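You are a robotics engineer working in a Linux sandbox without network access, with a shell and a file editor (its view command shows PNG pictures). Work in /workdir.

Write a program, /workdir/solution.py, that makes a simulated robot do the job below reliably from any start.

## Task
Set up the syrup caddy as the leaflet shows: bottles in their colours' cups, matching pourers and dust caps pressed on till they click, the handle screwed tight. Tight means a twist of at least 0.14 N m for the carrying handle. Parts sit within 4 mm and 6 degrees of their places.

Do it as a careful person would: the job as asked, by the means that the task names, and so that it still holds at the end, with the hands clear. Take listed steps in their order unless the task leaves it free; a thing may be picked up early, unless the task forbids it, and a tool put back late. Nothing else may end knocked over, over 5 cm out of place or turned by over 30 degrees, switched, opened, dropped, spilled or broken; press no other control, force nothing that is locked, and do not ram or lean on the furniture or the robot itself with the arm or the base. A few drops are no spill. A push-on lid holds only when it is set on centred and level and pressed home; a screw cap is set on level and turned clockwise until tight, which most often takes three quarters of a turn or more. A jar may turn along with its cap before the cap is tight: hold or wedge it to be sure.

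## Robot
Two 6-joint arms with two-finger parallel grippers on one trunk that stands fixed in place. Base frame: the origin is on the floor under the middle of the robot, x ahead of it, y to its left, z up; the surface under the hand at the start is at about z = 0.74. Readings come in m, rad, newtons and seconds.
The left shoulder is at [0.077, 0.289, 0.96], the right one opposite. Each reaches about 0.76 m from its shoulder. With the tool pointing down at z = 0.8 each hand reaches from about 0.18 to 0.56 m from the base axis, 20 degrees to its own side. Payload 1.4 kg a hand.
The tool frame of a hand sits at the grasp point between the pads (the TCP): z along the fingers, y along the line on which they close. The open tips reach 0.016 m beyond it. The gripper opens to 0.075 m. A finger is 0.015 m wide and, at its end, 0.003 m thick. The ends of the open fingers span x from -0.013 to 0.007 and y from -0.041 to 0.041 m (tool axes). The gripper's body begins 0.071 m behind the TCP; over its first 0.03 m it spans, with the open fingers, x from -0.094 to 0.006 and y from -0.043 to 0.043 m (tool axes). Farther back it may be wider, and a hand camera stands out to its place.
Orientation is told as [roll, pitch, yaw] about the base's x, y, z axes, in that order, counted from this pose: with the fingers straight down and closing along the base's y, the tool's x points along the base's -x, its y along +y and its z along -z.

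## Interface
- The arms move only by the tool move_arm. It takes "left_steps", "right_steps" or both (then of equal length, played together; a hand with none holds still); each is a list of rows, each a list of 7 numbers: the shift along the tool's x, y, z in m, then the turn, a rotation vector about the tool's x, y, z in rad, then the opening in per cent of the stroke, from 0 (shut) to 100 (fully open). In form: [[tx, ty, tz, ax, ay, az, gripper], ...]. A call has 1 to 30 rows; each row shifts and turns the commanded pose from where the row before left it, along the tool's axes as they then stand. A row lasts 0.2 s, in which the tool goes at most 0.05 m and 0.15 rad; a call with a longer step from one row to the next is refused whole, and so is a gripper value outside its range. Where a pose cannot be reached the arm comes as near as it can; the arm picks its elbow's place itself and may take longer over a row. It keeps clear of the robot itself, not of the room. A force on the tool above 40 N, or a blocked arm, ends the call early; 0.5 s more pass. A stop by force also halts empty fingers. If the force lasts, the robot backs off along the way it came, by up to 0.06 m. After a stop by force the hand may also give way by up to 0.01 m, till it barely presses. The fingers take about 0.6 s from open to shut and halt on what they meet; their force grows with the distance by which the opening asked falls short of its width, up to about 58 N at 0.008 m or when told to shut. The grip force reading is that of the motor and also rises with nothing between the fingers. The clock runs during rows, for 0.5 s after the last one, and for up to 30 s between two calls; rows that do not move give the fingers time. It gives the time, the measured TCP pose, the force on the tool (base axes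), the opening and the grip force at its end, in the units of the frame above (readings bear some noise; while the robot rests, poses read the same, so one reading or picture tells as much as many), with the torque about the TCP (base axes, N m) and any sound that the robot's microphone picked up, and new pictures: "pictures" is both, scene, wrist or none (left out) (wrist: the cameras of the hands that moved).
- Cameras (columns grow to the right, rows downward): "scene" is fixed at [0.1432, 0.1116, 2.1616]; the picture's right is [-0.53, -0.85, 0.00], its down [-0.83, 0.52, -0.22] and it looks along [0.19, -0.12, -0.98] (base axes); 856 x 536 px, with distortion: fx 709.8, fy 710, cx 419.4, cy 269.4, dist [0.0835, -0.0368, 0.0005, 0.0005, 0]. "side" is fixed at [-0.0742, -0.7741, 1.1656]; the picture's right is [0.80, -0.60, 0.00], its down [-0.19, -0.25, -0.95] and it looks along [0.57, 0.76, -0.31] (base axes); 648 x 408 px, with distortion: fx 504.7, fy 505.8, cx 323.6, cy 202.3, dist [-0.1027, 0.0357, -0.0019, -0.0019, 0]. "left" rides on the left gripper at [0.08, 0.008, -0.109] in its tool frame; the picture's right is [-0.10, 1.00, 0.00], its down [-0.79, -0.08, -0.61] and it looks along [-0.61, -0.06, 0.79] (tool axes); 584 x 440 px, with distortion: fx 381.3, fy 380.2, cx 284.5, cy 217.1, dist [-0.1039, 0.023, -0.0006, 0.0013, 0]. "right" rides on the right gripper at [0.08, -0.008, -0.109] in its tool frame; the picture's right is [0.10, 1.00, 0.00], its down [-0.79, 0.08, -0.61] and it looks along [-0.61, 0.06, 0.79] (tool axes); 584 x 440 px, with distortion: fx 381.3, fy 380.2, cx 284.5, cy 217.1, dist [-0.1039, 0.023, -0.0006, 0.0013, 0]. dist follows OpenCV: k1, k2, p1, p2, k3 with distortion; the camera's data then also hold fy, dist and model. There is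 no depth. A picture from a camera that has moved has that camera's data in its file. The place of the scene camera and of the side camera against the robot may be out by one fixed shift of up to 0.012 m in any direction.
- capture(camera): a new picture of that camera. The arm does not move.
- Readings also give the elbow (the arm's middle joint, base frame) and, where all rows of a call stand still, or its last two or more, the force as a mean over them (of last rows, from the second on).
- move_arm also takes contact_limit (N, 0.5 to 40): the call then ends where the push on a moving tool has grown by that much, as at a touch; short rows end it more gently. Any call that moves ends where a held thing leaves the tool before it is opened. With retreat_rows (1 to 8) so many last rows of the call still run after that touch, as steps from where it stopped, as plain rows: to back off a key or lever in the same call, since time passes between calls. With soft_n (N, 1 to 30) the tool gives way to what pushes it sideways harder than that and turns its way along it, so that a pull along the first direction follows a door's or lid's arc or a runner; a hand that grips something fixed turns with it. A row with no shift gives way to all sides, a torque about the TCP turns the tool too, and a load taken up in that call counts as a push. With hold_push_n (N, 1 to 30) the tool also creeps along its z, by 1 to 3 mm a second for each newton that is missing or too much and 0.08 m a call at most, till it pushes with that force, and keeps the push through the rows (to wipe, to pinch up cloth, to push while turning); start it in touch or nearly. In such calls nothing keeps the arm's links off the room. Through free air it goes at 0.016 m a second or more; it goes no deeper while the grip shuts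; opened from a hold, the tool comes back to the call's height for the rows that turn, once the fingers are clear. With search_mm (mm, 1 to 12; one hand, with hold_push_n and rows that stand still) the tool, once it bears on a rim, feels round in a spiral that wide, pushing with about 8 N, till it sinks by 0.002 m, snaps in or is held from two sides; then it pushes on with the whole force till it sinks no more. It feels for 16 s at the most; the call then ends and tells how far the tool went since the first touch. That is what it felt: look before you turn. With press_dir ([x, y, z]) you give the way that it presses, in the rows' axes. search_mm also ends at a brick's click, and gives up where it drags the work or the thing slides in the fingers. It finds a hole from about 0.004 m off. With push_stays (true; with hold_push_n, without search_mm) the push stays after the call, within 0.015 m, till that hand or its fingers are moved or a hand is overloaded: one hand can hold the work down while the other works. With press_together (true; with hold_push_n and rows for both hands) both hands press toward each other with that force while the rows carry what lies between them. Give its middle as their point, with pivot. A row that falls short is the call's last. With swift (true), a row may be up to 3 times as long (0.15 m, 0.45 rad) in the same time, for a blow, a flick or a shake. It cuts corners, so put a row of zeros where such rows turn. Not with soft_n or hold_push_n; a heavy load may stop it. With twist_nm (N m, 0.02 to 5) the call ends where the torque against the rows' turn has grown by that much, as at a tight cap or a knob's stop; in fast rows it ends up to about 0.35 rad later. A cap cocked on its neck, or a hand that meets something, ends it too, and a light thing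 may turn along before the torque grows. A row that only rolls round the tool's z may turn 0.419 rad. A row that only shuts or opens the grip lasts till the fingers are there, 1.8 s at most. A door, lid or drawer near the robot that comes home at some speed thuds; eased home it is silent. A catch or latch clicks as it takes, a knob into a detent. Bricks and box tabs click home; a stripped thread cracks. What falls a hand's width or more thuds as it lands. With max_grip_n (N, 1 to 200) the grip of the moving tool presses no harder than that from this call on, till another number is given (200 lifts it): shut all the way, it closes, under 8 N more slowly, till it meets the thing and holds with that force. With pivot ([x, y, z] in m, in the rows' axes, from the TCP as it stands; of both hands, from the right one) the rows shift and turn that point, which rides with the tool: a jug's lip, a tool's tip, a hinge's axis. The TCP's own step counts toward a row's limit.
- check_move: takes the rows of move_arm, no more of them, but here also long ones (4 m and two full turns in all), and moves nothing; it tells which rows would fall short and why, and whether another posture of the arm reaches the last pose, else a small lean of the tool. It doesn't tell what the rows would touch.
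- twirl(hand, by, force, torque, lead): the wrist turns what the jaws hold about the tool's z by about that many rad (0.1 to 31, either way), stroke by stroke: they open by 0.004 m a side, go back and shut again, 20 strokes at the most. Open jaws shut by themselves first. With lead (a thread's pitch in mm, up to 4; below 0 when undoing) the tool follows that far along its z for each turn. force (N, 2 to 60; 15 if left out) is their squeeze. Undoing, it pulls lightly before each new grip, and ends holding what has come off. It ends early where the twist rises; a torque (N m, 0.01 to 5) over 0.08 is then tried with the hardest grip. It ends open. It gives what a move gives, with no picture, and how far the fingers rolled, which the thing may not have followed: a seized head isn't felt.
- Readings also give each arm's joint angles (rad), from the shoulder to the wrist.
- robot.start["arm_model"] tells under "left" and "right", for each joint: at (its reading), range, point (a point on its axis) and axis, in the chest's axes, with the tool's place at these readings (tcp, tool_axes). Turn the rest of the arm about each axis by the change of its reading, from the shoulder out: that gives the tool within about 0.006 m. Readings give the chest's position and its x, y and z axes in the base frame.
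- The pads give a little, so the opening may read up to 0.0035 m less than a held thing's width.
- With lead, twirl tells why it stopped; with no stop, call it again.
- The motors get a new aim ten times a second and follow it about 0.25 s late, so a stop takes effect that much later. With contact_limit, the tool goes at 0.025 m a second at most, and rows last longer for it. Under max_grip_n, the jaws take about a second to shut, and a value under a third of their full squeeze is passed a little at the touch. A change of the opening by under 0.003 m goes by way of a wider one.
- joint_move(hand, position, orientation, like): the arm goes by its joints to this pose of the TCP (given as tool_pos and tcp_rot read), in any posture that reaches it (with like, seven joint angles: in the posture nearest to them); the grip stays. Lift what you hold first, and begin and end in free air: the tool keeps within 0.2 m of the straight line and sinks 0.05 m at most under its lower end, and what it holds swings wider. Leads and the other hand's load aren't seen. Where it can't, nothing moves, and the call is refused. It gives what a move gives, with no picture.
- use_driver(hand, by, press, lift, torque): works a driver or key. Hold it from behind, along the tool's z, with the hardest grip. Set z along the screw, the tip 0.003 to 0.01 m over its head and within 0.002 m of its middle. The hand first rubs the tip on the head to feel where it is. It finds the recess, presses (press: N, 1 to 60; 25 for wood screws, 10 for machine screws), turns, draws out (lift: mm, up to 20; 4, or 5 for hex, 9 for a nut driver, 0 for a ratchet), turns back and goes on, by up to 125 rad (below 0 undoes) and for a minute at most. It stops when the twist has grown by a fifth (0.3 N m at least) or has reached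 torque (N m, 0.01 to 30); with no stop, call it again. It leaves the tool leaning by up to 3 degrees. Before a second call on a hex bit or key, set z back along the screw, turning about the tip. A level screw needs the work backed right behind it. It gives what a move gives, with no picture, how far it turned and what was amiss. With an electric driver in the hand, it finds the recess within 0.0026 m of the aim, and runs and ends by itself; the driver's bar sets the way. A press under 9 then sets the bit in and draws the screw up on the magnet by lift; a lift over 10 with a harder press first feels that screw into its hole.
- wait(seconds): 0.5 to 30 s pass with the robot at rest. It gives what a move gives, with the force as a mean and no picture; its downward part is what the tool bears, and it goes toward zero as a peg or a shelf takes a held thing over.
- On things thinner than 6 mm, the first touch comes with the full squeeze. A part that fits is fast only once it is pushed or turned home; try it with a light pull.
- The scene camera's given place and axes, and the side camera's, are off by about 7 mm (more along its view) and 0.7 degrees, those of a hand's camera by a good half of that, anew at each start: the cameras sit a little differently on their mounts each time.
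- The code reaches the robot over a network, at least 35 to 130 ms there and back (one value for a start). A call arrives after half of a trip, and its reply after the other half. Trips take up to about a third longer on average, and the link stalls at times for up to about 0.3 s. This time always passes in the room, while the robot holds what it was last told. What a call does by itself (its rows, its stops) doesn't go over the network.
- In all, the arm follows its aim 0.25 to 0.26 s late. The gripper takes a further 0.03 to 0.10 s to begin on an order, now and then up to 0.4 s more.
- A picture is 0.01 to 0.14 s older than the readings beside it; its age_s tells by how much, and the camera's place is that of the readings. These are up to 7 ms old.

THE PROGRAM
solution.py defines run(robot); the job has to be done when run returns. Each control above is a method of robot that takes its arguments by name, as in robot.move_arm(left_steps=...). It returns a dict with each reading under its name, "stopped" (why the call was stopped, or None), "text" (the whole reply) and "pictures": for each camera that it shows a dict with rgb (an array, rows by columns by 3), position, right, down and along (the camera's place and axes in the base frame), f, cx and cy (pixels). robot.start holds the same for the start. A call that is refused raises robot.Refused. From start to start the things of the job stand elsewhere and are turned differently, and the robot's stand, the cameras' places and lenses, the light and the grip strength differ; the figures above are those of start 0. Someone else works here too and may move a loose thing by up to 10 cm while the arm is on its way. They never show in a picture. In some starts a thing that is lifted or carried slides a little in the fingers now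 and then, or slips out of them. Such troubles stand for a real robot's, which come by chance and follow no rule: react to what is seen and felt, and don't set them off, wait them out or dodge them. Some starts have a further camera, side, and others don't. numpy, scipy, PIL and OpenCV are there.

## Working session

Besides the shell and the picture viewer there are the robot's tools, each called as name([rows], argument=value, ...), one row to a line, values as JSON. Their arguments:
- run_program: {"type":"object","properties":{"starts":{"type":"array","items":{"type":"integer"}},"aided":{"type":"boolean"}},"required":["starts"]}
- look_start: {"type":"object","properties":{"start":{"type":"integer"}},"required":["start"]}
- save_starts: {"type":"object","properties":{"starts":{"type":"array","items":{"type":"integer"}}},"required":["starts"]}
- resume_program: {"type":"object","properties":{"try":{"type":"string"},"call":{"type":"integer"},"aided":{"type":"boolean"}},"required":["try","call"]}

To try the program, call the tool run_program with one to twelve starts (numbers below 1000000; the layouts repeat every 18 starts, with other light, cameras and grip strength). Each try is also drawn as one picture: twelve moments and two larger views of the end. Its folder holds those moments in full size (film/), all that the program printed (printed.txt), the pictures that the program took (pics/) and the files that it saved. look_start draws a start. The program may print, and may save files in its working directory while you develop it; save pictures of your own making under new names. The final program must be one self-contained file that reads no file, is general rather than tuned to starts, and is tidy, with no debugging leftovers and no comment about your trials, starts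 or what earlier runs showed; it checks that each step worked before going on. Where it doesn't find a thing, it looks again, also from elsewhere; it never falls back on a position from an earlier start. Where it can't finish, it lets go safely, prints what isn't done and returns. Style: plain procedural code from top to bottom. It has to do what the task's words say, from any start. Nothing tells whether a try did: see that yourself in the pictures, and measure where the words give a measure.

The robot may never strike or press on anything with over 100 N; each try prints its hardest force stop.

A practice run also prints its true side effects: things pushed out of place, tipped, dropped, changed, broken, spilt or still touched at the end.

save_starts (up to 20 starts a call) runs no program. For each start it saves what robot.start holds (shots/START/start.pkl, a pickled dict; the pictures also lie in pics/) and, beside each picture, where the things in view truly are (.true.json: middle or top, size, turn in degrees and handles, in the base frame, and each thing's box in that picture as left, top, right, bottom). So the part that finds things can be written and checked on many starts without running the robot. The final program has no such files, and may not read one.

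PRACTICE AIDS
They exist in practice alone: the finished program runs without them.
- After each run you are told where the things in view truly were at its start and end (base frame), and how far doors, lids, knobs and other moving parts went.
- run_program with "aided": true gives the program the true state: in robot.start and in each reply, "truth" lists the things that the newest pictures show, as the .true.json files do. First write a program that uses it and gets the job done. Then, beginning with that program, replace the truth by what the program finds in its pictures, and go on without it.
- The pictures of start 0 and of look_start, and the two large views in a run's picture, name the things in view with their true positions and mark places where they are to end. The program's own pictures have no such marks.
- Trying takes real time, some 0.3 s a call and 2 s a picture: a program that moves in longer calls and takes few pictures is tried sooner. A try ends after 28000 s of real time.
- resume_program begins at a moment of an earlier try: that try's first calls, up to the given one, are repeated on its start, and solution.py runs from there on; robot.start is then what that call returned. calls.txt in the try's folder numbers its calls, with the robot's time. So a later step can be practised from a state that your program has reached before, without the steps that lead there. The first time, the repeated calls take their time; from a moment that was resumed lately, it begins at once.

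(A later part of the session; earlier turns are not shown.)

View /workdir/v/scenes0.png

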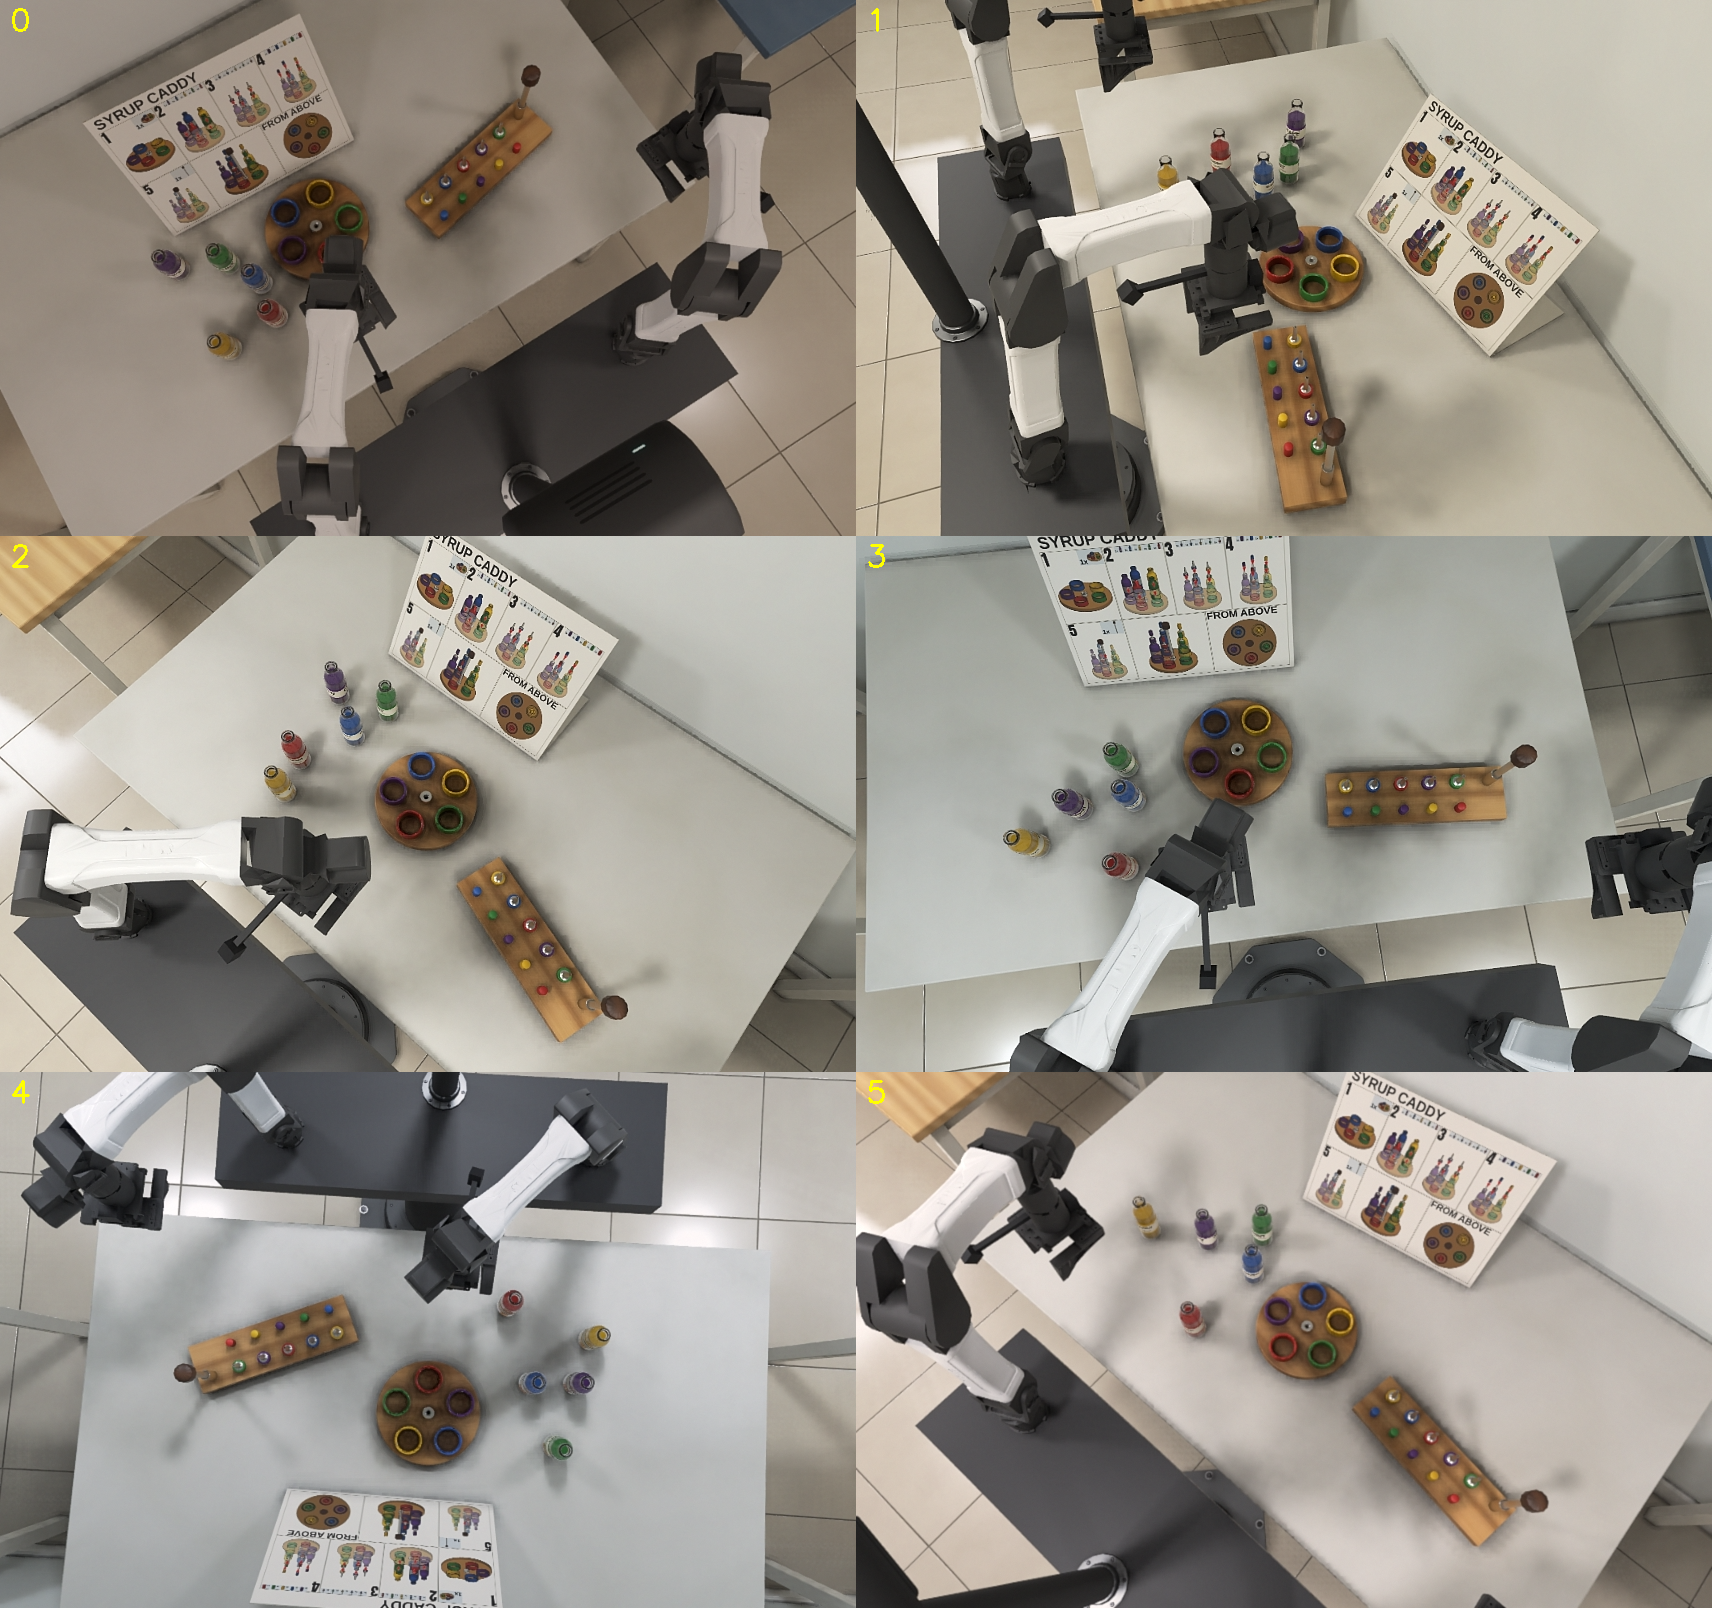

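View /workdir/v/scenes1.png

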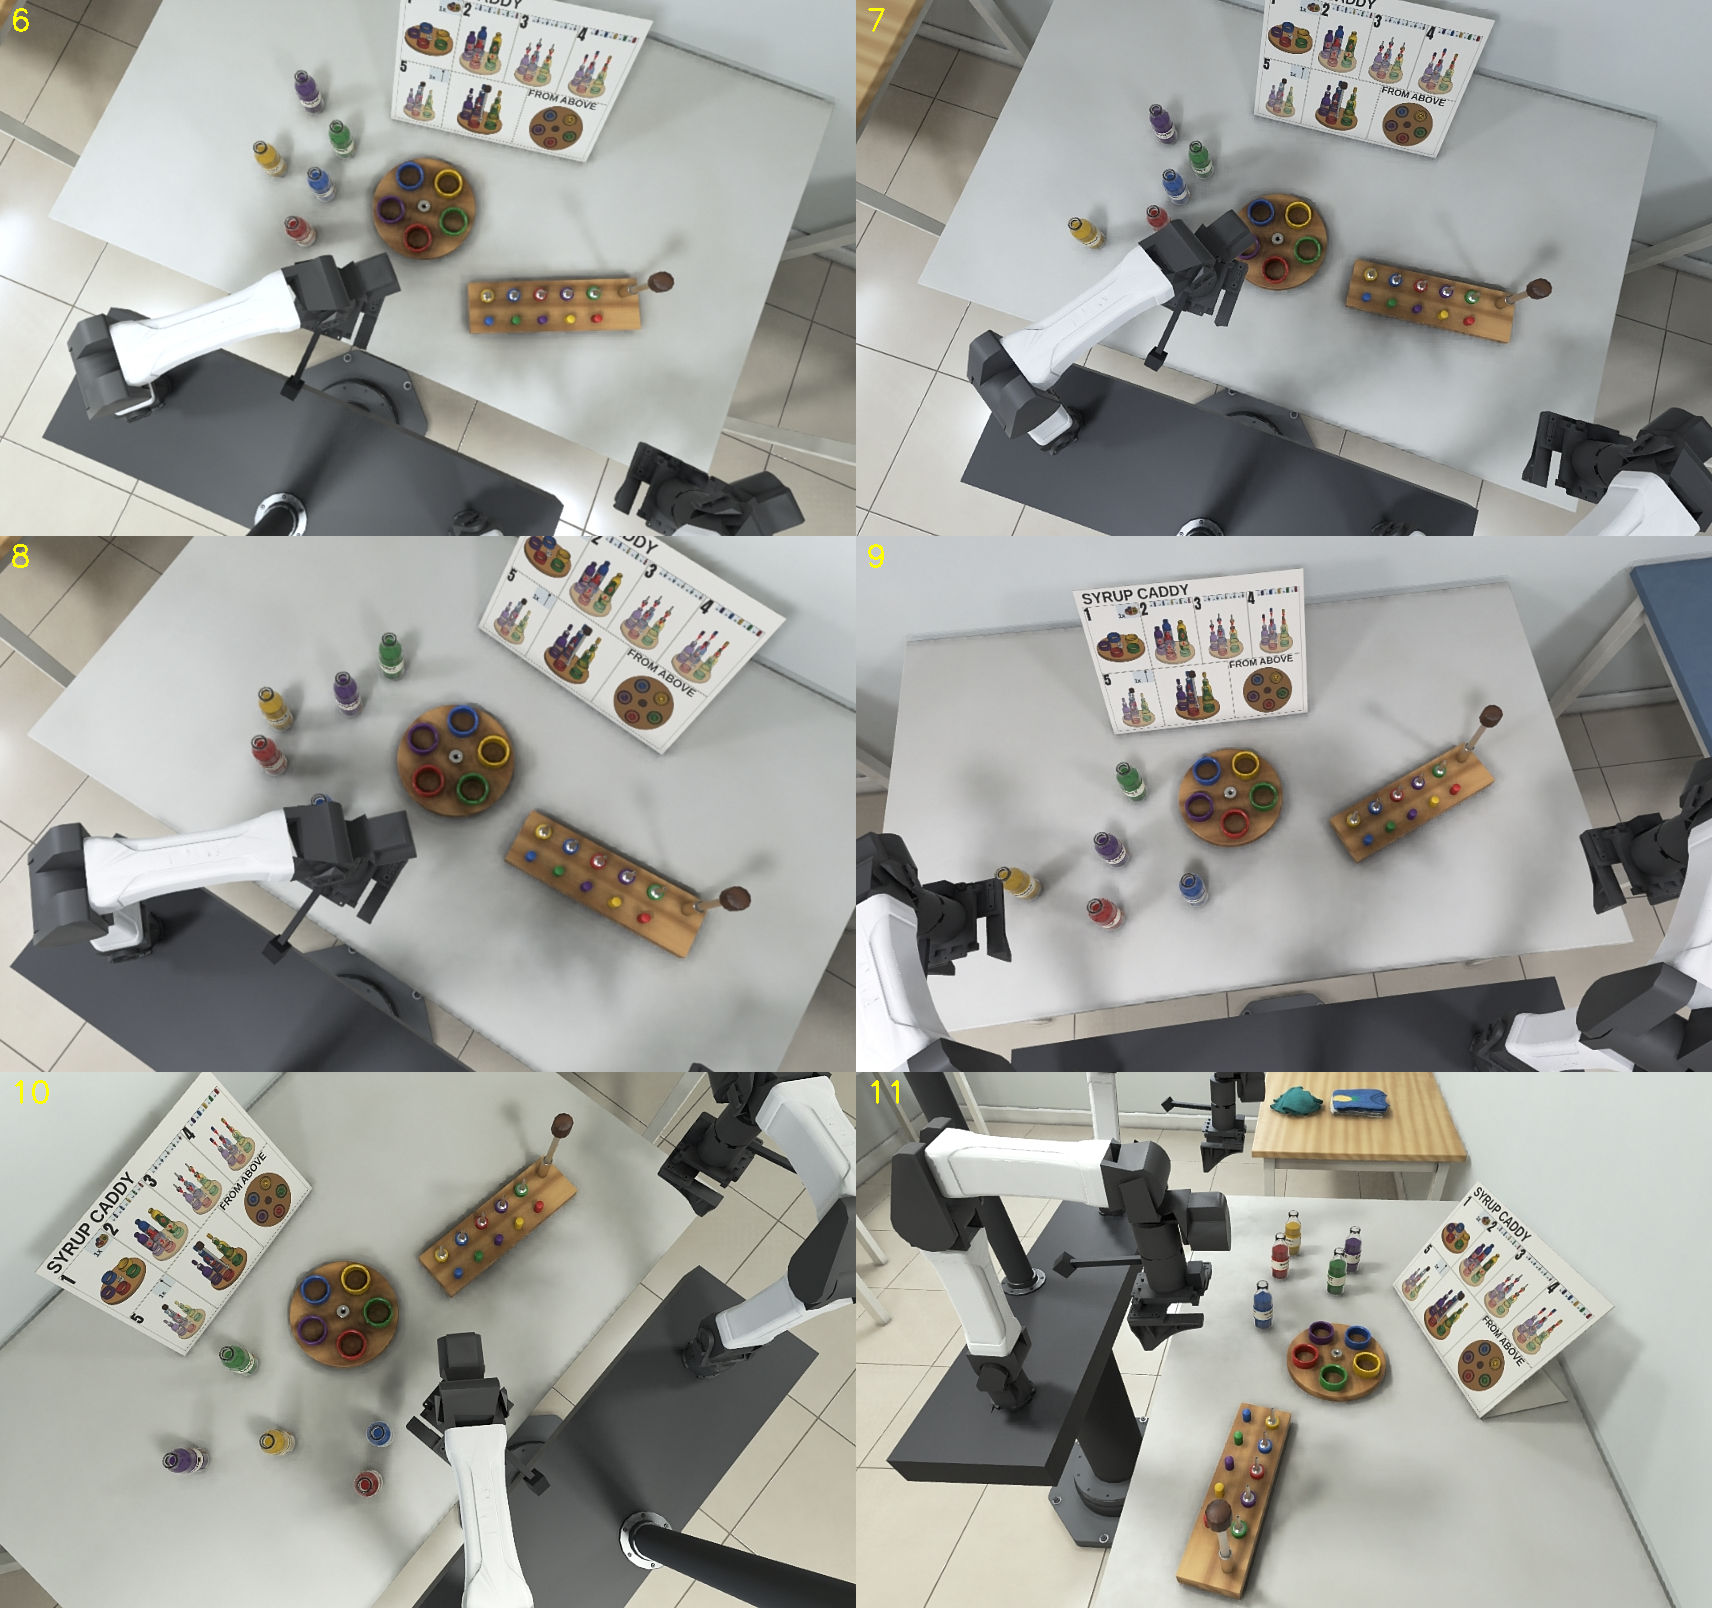

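View /workdir/v/scenes2.png

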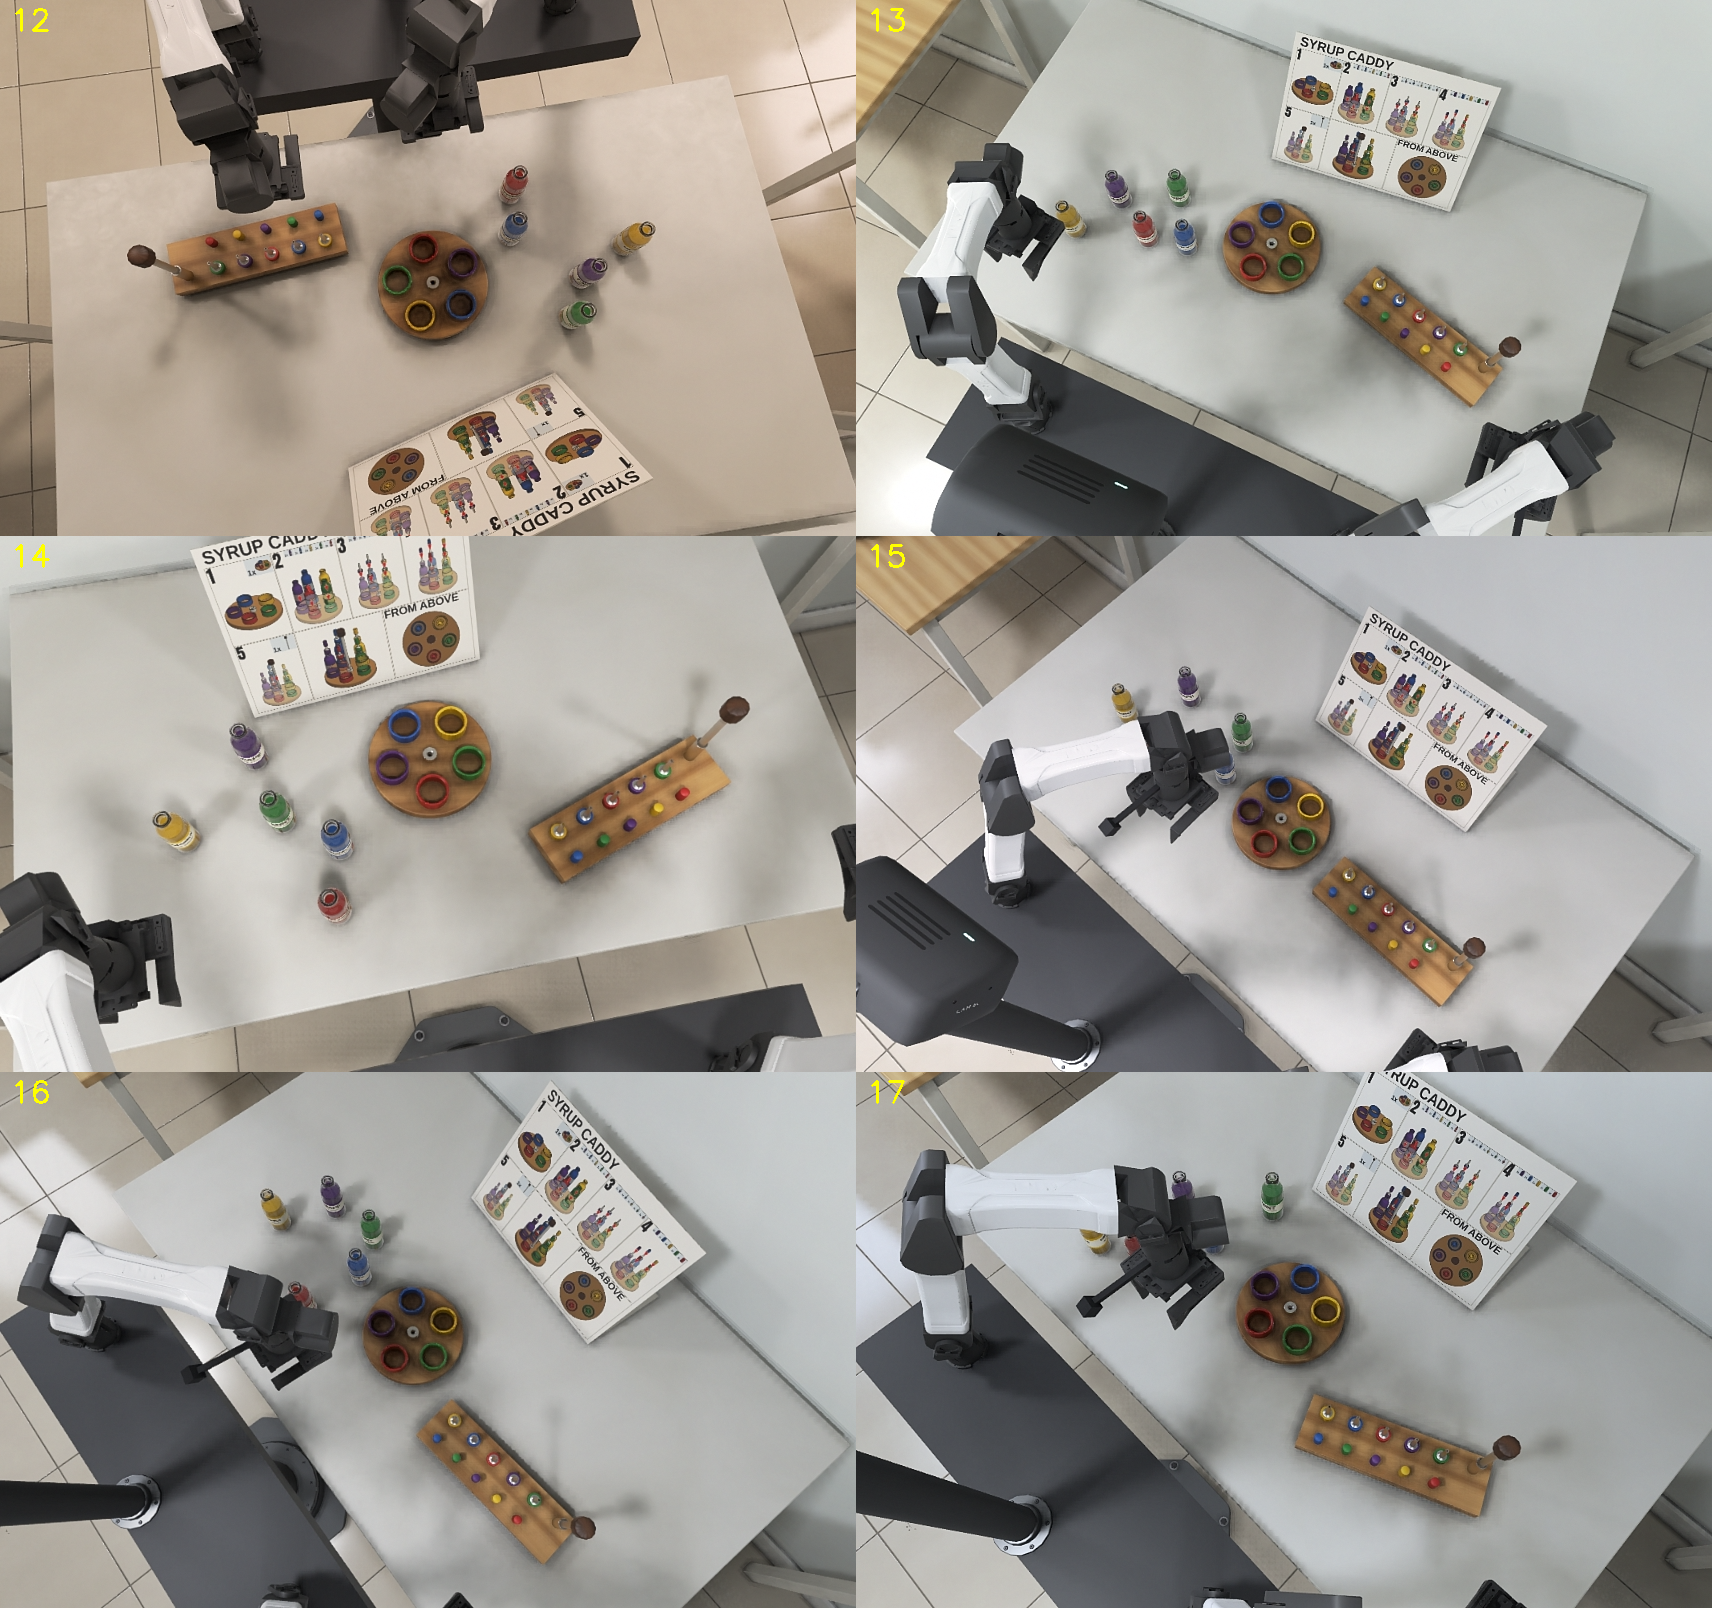

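```bash
cd /workdir; cat > tab.py <<'E'
import json,pickle,glob,numpy as np
for i in range(18):
    T={}
    for f in glob.glob(f'shots/{i}/pics/*.true.json'):
        for t in json.load(open(f))['things']: T[t['name']]=t
    s=pickle.load(open(f'shots/{i}/start.pkl','rb'))
    b=T['syrup caddy base']
    print(i,'base',b['centre'],b['yaw'],'| bot',' '.join('%.2f,%.2f'%tuple(T[c+' syrup bottle']['centre'][:2]) if c+' syrup bottle' in T else '-' for c in 'red green yellow blue purple'.split()),'| yP',T['yellow pourer']['centre'][:2],'gP',T['green pourer']['centre'][:2],T['green pourer']['yaw'], 'cam',s['pictures']['scene']['position'].round(2),s['pictures']['scene']['f'],'side',s['pictures']['side']['position'].round(2), s['pictures']['left']['f'],s['pictures']['right']['f'])
    for n in T:
        if not any(k in n for k in('bottle','pourer','dust','base')): print('    ',T[n])
E
python3 tab.py
python3 -c "
import cv2,numpy as np
im=cv2.imread('shots/9/pics/000_scene.png')[20:210,205:465]
im2=cv2.imread('shots/14/pics/000_scene.png')[0:190,205:465+20]
cv2.imwrite('v/a.png',cv2.resize(np.hstack([im,im2]),None,fx=3.2,fy=3.2,interpolation=cv2.INTER_CUBIC))
"
```

```text
0 base [0.588, 0.07, 0.762] -91.0 | bot 0.47,0.23 0.62,0.26 0.47,0.34 0.55,0.22 0.66,0.35 | yP [0.517, -0.15] gP [0.56, -0.354] -78.0 cam [0.14 0.11 2.16] 709.8 side [-0.07 -0.77  1.17] 381.3 381.3
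1 base [0.595, 0.023, 0.762] -87.0 | bot 0.49,0.35 0.63,0.29 0.36,0.30 0.56,0.25 0.68,0.40 | yP [0.503, -0.15] gP [0.478, -0.357] -97.0 cam [ 0.25 -0.83  1.88] 709.8 side [ 0.5  -1.25  1.19] 381.3 381.3
2 base [0.579, 0.066, 0.762] -79.0 | bot 0.48,0.33 0.69,0.26 0.41,0.31 0.59,0.28 0.65,0.37 | yP [0.538, -0.149] gP [0.473, -0.347] -108.0 cam [ 0.28 -0.18  1.84] 547.1 side [0.27 0.82 1.26] 381.3 381.3
3 base [0.616, 0.039, 0.762] -93.0 | bot 0.42,0.27 0.62,0.26 0.48,0.43 0.55,0.25 0.55,0.35 | yP [0.517, -0.155] gP [0.5, -0.362] -95.0 cam [ 0.29 -0.    1.88] 597.9 side [0.25 0.92 1.1 ] 381.3 381.3
4 base [0.591, 0.008, 0.762] -87.0 | bot 0.36,0.16 0.64,0.27 0.42,0.33 0.52,0.21 0.51,0.31 | yP [0.439, -0.187] gP [0.519, -0.379] -67.0 cam [ 0.55 -0.02  2.22] 709.8 side [0.25 0.77 1.3 ] 381.3 381.3
5 base [0.542, 0.047, 0.762] -96.0 | bot 0.39,0.23 0.65,0.26 0.50,0.46 0.57,0.22 0.56,0.35 | yP [0.538, -0.176] gP [0.504, -0.381] -99.0 cam [ 0.2  -0.18  1.86] 564.0 side [0.65 0.91 1.33] 381.3 381.3
6 base [0.575, -0.001, 0.762] -78.0 | bot 0.43,0.20 0.63,0.20 0.54,0.32 0.53,0.20 0.70,0.30 | yP [0.454, -0.188] gP [0.541, -0.377] -65.0 cam [ 0.31 -0.12  1.85] 542.3 side [0.11 0.75 1.13] 381.3 381.3
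7 base [0.535, 0.056, 0.762] -76.0 | bot 0.49,0.30 0.64,0.27 0.41,0.43 0.57,0.30 0.69,0.37 | yP [0.522, -0.151] gP [0.542, -0.358] -85.0 cam [ 0.24 -0.06  1.87] 542.3 side [ 0.29 -0.93  1.16] 381.3 381.3
8 base [0.59, 0.055, 0.762] -105.0 | bot 0.41,0.33 0.68,0.25 0.48,0.37 0.38,0.19 0.58,0.28 | yP [0.552, -0.145] gP [0.563, -0.353] -87.0 cam [ 0.26 -0.1   1.86] 638.1 side [0.48 0.91 1.1 ] 381.3 381.3
9 base [0.585, 0.061, 0.762] -87.0 | bot 0.37,0.31 0.62,0.25 0.45,0.46 0.39,0.15 0.49,0.29 | yP [0.495, -0.175] gP [0.578, -0.365] -66.0 cam [0.13 0.02 1.85] 571.0 side [-0.05  0.81  1.09] 381.3 381.3
10 base [0.607, 0.034, 0.762] -123.0 | bot 0.35,0.24 0.69,0.23 0.53,0.29 0.40,0.16 0.63,0.42 | yP [0.537, -0.175] gP [0.505, -0.381] -99.0 cam [0.31 0.13 1.88] 590.7 side [0.16 0.86 1.17] 381.3 381.3
11 base [0.632, -0.091, 0.762] -80.0 | bot 0.50,0.21 0.64,0.15 0.53,0.31 0.47,0.02 0.68,0.25 | yP [0.506, -0.278] gP [0.466, -0.482] -101.0 cam [ 0.54 -0.81  1.56] 499.2 side [-0.03 -1.21  1.27] 381.3 381.3
12 base [0.544, -0.024, 0.762] -84.0 | bot 0.39,0.16 0.65,0.23 0.53,0.36 0.47,0.14 0.58,0.26 | yP [0.43, -0.214] gP [0.449, -0.421] -85.0 cam [ 0.71 -0.08  1.78] 537.9 side [-0.16  0.46  1.23] 381.3 381.3
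13 base [0.585, 0.06, 0.762] -101.0 | bot 0.49,0.32 0.61,0.30 0.45,0.47 0.51,0.23 0.55,0.41 | yP [0.594, -0.185] gP [0.533, -0.384] -107.0 cam [ 0.05 -0.17  2.18] 709.8 side [-0.07 -1.18  1.17] 381.3 381.3
14 base [0.631, -0.006, 0.762] -97.0 | bot 0.40,0.19 0.57,0.26 0.57,0.42 0.51,0.17 0.69,0.29 | yP [0.455, -0.184] gP [0.525, -0.38] -70.0 cam [0.19 0.09 1.85] 680.7 side [ 0.28 -0.94  1.15] 381.3 381.3
15 base [0.537, 0.039, 0.762] -80.0 | bot 0.45,0.33 0.62,0.23 0.50,0.48 0.54,0.21 0.63,0.40 | yP [0.535, -0.149] gP [0.53, -0.357] -91.0 cam [ 0.12 -0.34  2.16] 709.8 side [0.52 0.93 1.31] 381.3 381.3
16 base [0.532, -0.041, 0.762] -73.0 | bot 0.39,0.15 0.60,0.19 0.47,0.35 0.53,0.14 0.58,0.30 | yP [0.481, -0.236] gP [0.503, -0.443] -84.0 cam [ 0.34 -0.32  1.85] 544.5 side [0.24 0.82 1.21] 381.3 381.3
17 base [0.535, -0.008, 0.762] -107.0 | bot 0.41,0.28 0.68,0.18 0.37,0.37 0.54,0.21 0.55,0.31 | yP [0.431, -0.203] gP [0.514, -0.393] -66.0 cam [ 0.16 -0.34  1.86] 622.3 side [-0.4  -1.02  1.41] 381.3 381.3
```

View /workdir/v/a.png

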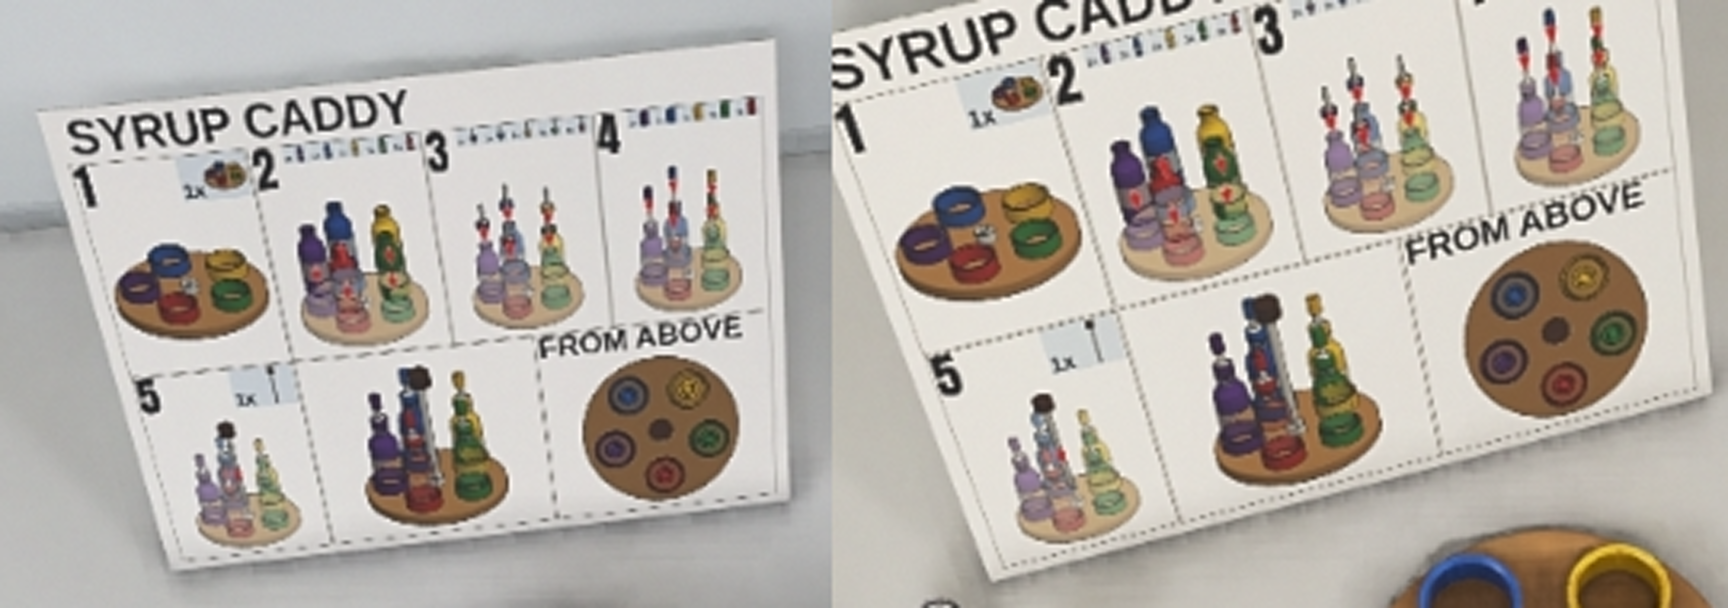

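```bash
cd /workdir; python3 -c "
import cv2,numpy as np
ims=[cv2.imread(f'shots/{i}/pics/000_side.png') for i in (7,14,3,8)]
cv2.imwrite('v/a.png',cv2.resize(np.vstack([np.hstack(ims[:2]),np.hstack(ims[2:])]),None,fx=1.3,fy=1.3,interpolation=cv2.INTER_CUBIC))
"
```

```text
(no output)
```

View /workdir/v/a.png

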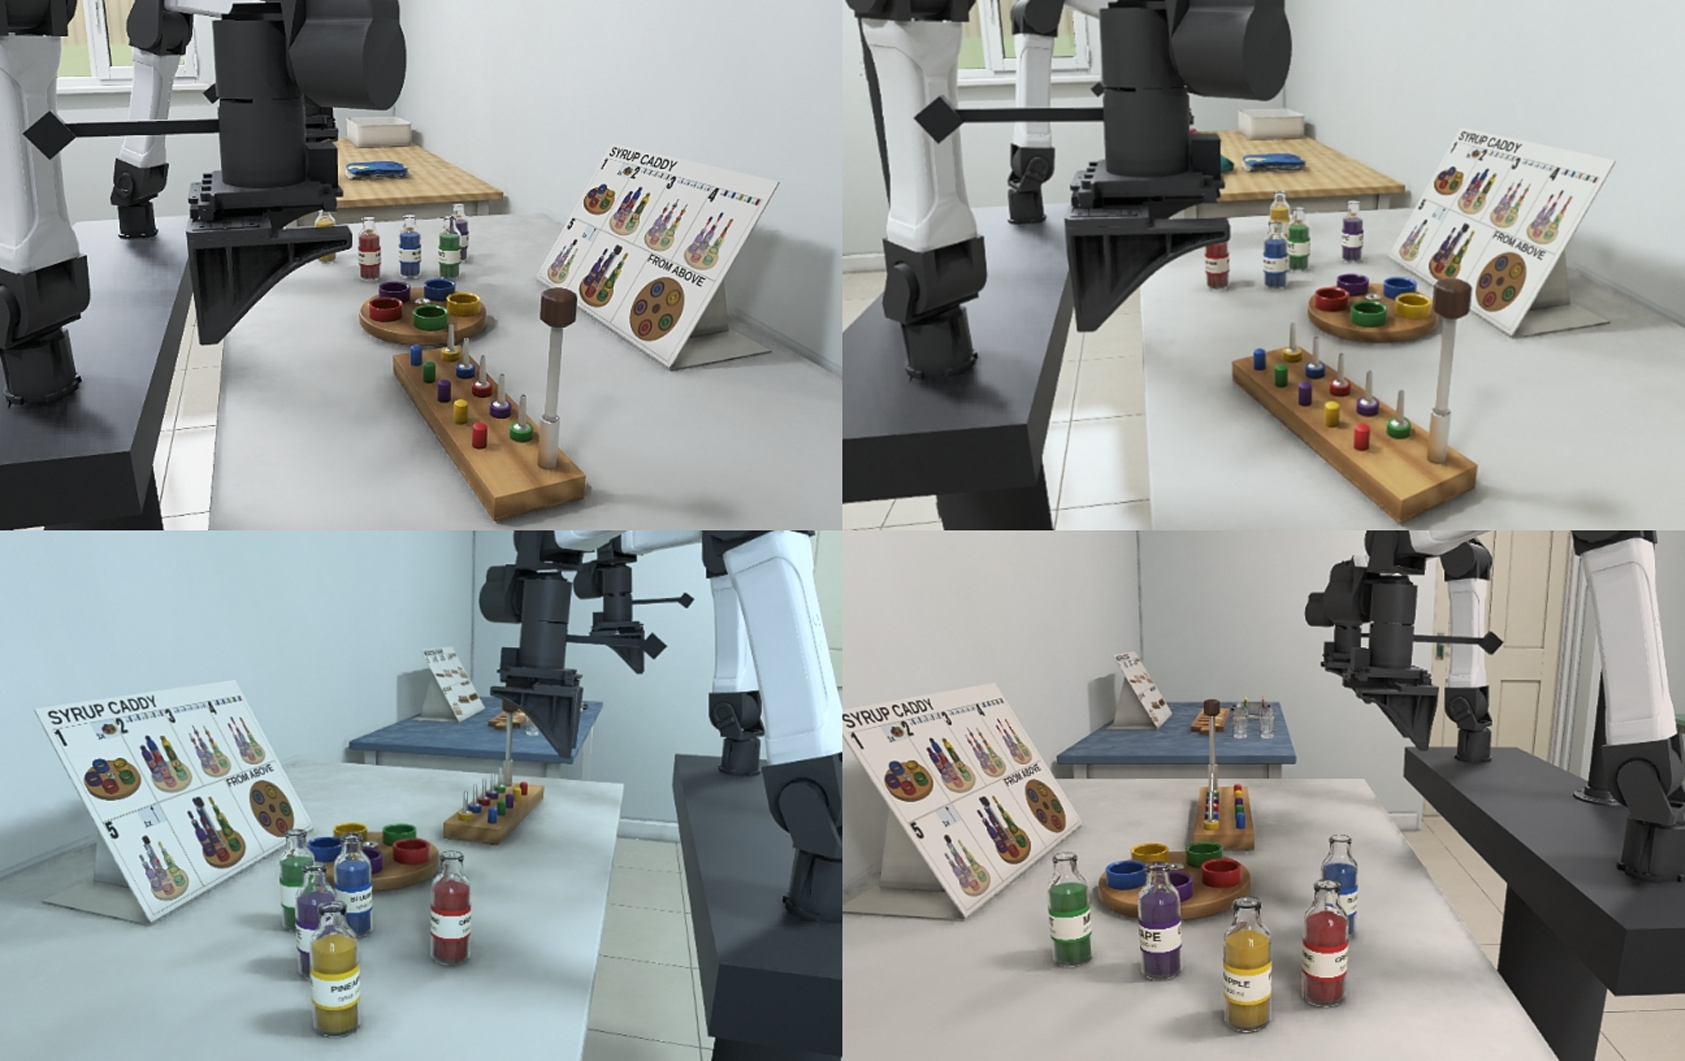

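```bash
cd /workdir; cat > kin.py <<'E'
import numpy as np,pickle,json,glob
from scipy.spatial.transform import Rotation as Rot
from scipy.optimize import least_squares
R0=np.diag([-1.,1,-1])
def rv(v): return Rot.from_rotvec(v).as_matrix()
def fk(m,q,full=False):
    R=np.eye(3);t=np.zeros(3);P=[];A=[]
    for i in range(7):
        a=np.array(m['axis'][i]);p=np.array(m['point'][i])
        P.append(R@p+t+[0,0,.96]);A.append(R@a)
        if i==2: continue
        Ri=rv(a/np.linalg.norm(a)*(q[i]-m['at'][i])); t=t+R@(p-Ri@p); R=R@Ri
    pos=R@np.array(m['tcp'])+t+[0,0,.96]; Rt=R@np.array(m['tool_axes']).T
    return (pos,Rt,np.array(P),np.array(A)) if full else (pos,Rt)
def ik(m,p,R,q0=None):
    q=np.array(m['at'] if q0 is None else q0,float);lo,hi=np.array(m['range']).T
    for it in range(80):
        pp,RR,P,A=fk(m,q,True)
        e=np.r_[p-pp,0.3*Rot.from_matrix(R@RR.T).as_rotvec()]
        if np.linalg.norm(e)<1e-4: break
        J=np.vstack([np.cross(A,pp-P).T,0.3*A.T])
        d=np.linalg.solve(J.T@J+1e-4*np.eye(7),J.T@e)
        q=np.clip(q+d*min(1,0.4/abs(d).max()),lo,hi)
    return q,np.linalg.norm(e)
def ori(yaw,lean): return rv([0,0,yaw])@rv([0,-lean,0])@R0
def truth(i):
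    T={}
    for f in glob.glob(f'/workdir/shots/{i}/pics/*.true.json'):
        for t in json.load(open(f))['things']: T[t['name']]=t
    return T
if __name__=='__main__':
    s=pickle.load(open('shots/0/start.pkl','rb'));M=s['arm_model']
    m=M['right']
    for z in (.78,.84,.89,.94,.98,1.05,1.18):
        out=[]
        for lean in (0,15,25,35,45,55,65,75,90):
            best=None
            for r in np.arange(.4,.85,.005):
                q,e=ik(m,np.array([.06+r,-.3,z]),ori(0,np.radians(lean)),[0,.8,0,2,1,1.57,0])
                if e<1e-3 and q[3]<2.75: best=r
            out.append('%d:%.3f'%(lean,best or 0))
        print(z,out)
    for i in range(18):
        T=truth(i);b=np.array(T['syrup caddy base']['centre'][:2])
        L=np.array([.06,.3]);Rr=np.array([.06,-.3])
        print(i,'caddy dL %.3f dR %.3f'%(np.linalg.norm(b-L),np.linalg.norm(b-Rr)),'bottles',np.round(sorted(np.linalg.norm(np.array(t['centre'][:2])-L) for n,t in T.items() if 'bottle' in n),2))
    for r in (.5,.55,.6,.65,.7):
        print(r,ik(m,np.array([.06+r,-.3,.89]),ori(0,np.radians(45)),[0,.8,0,2,1,1.57,0]))
E
python3 kin.py
```

```text
0.78 ['0:0.485', '15:0.550', '25:0.595', '35:0.635', '45:0.675', '55:0.705', '65:0.735', '75:0.750', '90:0.755']
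0.84 ['0:0.475', '15:0.540', '25:0.585', '35:0.625', '45:0.665', '55:0.705', '65:0.735', '75:0.755', '90:0.770']
0.89 ['0:0.455', '15:0.525', '25:0.570', '35:0.615', '45:0.655', '55:0.695', '65:0.730', '75:0.755', '90:0.775']
0.94 ['0:0.425', '15:0.505', '25:0.550', '35:0.595', '45:0.640', '55:0.685', '65:0.720', '75:0.750', '90:0.775']
0.98 ['0:0.000', '15:0.480', '25:0.530', '35:0.575', '45:0.625', '55:0.670', '65:0.710', '75:0.740', '90:0.770']
1.05 ['0:0.000', '15:0.410', '25:0.480', '35:0.530', '45:0.585', '55:0.635', '65:0.680', '75:0.720', '90:0.755']
1.18 ['0:0.000', '15:0.000', '25:0.000', '35:0.000', '45:0.455', '55:0.525', '65:0.585', '75:0.640', '90:0.705']
0 caddy dL 0.576 dR 0.645 bottles [0.41 0.42 0.5  0.56 0.61]
1 caddy dL 0.602 dR 0.625 bottles [0.3  0.43 0.5  0.57 0.63]
2 caddy dL 0.569 dR 0.635 bottles [0.35 0.42 0.54 0.59 0.63]
3 caddy dL 0.614 dR 0.651 bottles [0.36 0.44 0.49 0.49 0.56]
4 caddy dL 0.606 dR 0.614 bottles [0.33 0.36 0.45 0.47 0.58]
5 caddy dL 0.544 dR 0.594 bottles [0.34 0.47 0.5  0.51 0.59]
6 caddy dL 0.597 dR 0.596 bottles [0.38 0.48 0.48 0.58 0.64]
7 caddy dL 0.534 dR 0.594 bottles [0.38 0.43 0.51 0.58 0.64]
8 caddy dL 0.584 dR 0.638 bottles [0.34 0.35 0.43 0.52 0.62]
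9 caddy dL 0.577 dR 0.637 bottles [0.31 0.37 0.42 0.43 0.57]
10 caddy dL 0.608 dR 0.641 bottles [0.3  0.36 0.47 0.58 0.63]
11 caddy dL 0.693 dR 0.609 bottles [0.45 0.47 0.49 0.6  0.62]
12 caddy dL 0.582 dR 0.557 bottles [0.35 0.44 0.47 0.52 0.59]
13 caddy dL 0.577 dR 0.637 bottles [0.42 0.43 0.46 0.5  0.55]
14 caddy dL 0.648 dR 0.642 bottles [0.36 0.47 0.51 0.52 0.63]
15 caddy dL 0.544 dR 0.585 bottles [0.4  0.48 0.49 0.57 0.58]
16 caddy dL 0.582 dR 0.538 bottles [0.36 0.41 0.5  0.52 0.55]
17 caddy dL 0.566 dR 0.558 bottles [0.32 0.35 0.48 0.49 0.63]
0.5 (array([-1.21559252e-04,  4.42610154e-01,  0.00000000e+00,  1.80853562e+00,
        1.05025950e-01,  1.57076246e+00, -1.50628376e-04]), np.float64(2.566822546412001e-06))
0.55 (array([-1.11023191e-04,  6.19835593e-01,  0.00000000e+00,  1.52986117e+00,
        2.06476112e-01,  1.57076991e+00, -1.43178021e-04]), np.float64(1.9802035152455534e-06))
0.6 (array([-1.02538543e-04,  8.23717940e-01,  0.00000000e+00,  1.18002904e+00,
        3.52422120e-01,  1.57077591e+00, -1.37177978e-04]), np.float64(3.817694654006031e-06))
0.65 (array([-9.55604557e-05,  1.13946052e+00,  0.00000000e+00,  5.89525522e-01,
        6.27126903e-01,  1.57078085e+00, -1.32240327e-04]), np.float64(3.2942706842872554e-05))
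0.7 (array([-9.00480251e-05,  1.24103045e+00,  0.00000000e+00,  4.34910000e-01,
        6.62352903e-01,  1.57078562e+00, -1.27340832e-04]), np.float64(0.03956273153525616))
```

```bash
cd /workdir; cat > dev.py <<'E'
import numpy as np, pickle, time, os
from scipy.spatial.transform import Rotation as Rot
R0=np.diag([-1.,1,-1])
def rv(v): return Rot.from_rotvec(v).as_matrix()
def lg(R): return Rot.from_matrix(R).as_rotvec()
def ori(yaw,lean): return rv([0,0,np.radians(yaw)])@rv([0,-np.radians(lean),0])@R0
class Log:
    def __init__(s,robot):
        s.r=robot;s.start=robot.start;s.Refused=robot.Refused;s.f=open('log.pkl','wb');s.note={};s.n=0
        s.dump('start',{},robot.start);s.last=robot.start
    def dump(s,name,kw,out):
        o=dict(out); o.pop('arm_model',None) if name!='start' else None
        pickle.dump(dict(n=s.n,name=name,kw=kw,out=o,note=dict(s.note),t=time.time()),s.f);s.f.flush();s.n+=1
    def __getattr__(s,name):
        fn=getattr(s.r,name)
        def g(**kw):
            out=fn(**kw);s.dump(name,kw,out)
            if 'left_tool_pos' in out: s.last=out
            return out
        return g
def pose(r,h): return np.array(r[h+'_tool_pos']),Rot.from_euler('xyz',r[h+'_tcp_rot']).as_matrix()@R0
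class Arms:
    def __init__(s,robot):
        s.r=robot;s.cmd={h:pose(robot.start,h) for h in('left','right')};s.g={'left':100,'right':100}
    def go(s,h,p=None,R=None,g=None,step=.03,turn=.12,hold=1,**kw):
        p0,Ra=s.cmd[h];p=p0 if p is None else np.array(p,float);R=Ra if R is None else R
        if g is not None: s.g[h]=g
        w=lg(Ra.T@R);n=int(max(1,np.ceil(np.linalg.norm(p-p0)/step),np.ceil(np.linalg.norm(w)/turn)))
        rows=[];Rc=Ra
        for i in range(n):
            rows.append([float(x) for x in np.r_[Rc.T@(p-p0)/n,w/n,s.g[h]]]);Rc=Rc@rv(w/n)
        rows+=[[0,0,0,0,0,0,s.g[h]]]*hold
        s.cmd[h]=(p,R);s.r.note={'hand':h,'cmd':(p,R)}
        while len(rows)>30:
            s.r.move_arm(**{h+'_steps':rows[:30]});rows=rows[30:]
        out=s.r.move_arm(**{h+'_steps':rows},**kw)
        pm,Rm=pose(out,h)
        print(s.r.n-1,h[0],'t%.1f'%out['time_s'],'cmd',p.round(4),'err mm',((pm-p)*1e3).round(1),'deg',np.degrees(lg(Rm@R.T)).round(2),'F',out[h+'_ft_force'],'T',out[h+'_torque'],'op',out[h+'_opening'],out[h+'_gripper_force'],out['stopped'] or '')
        return out
E
cat > exp1.py <<'E'
def run(robot):
    t0=time.time();print(os.getcwd())
    r=Log(robot);A=Arms(r)
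    o=A.go('left');print(o['text']);print(o.keys())
    A.go('left');A.go('left')
    c=np.array([.588,.07,.77])
    for p,yaw,lean in [((.45,.12,.96),-20,25),((.47,.12,.90),-20,25),((.50,.11,.85),-20,25),((.52,.10,.82),-20,25),((.47,.12,.82),-20,5),((.47,.07,.86),0,20),((.47,.02,.86),25,30),((.52,.10,.85),-20,45),((.47,.12,.90),-20,25)]:
        o=A.go('left',p,ori(yaw,lean),pictures='wrist')
    print(o['text']);print(o.get('truth'))
    p0=A.cmd['left'][0]
    for ax in range(3):
        for d in (2,4,6,8,10,8,6,4,2,0,-2,-4,-6,-3,0):
            A.go('left',p0+np.eye(3)[ax]*d*1e-3,hold=0)
    A.go('left',(.33,.3,1.0),ori(0,20))
    for p,yaw,lean in [((.38,-.27,.95),0,10),((.42,-.27,.87),0,10),((.46,-.26,.83),0,10),((.49,-.26,.83),0,25),((.45,-.38,.87),-10,30),((.45,-.38,.98),-10,50),((.45,-.05,.9),35,30),((.50,-.0,.85),35,35)]:
        o=A.go('right',p,ori(yaw,lean),pictures='wrist')
    A.go('right',g=35,pictures='wrist')
    A.go('right',g=0,pictures='both')
    print('real',time.time()-t0)
E
cat dev.py exp1.py > solution.py
```

```text
(no output)
```

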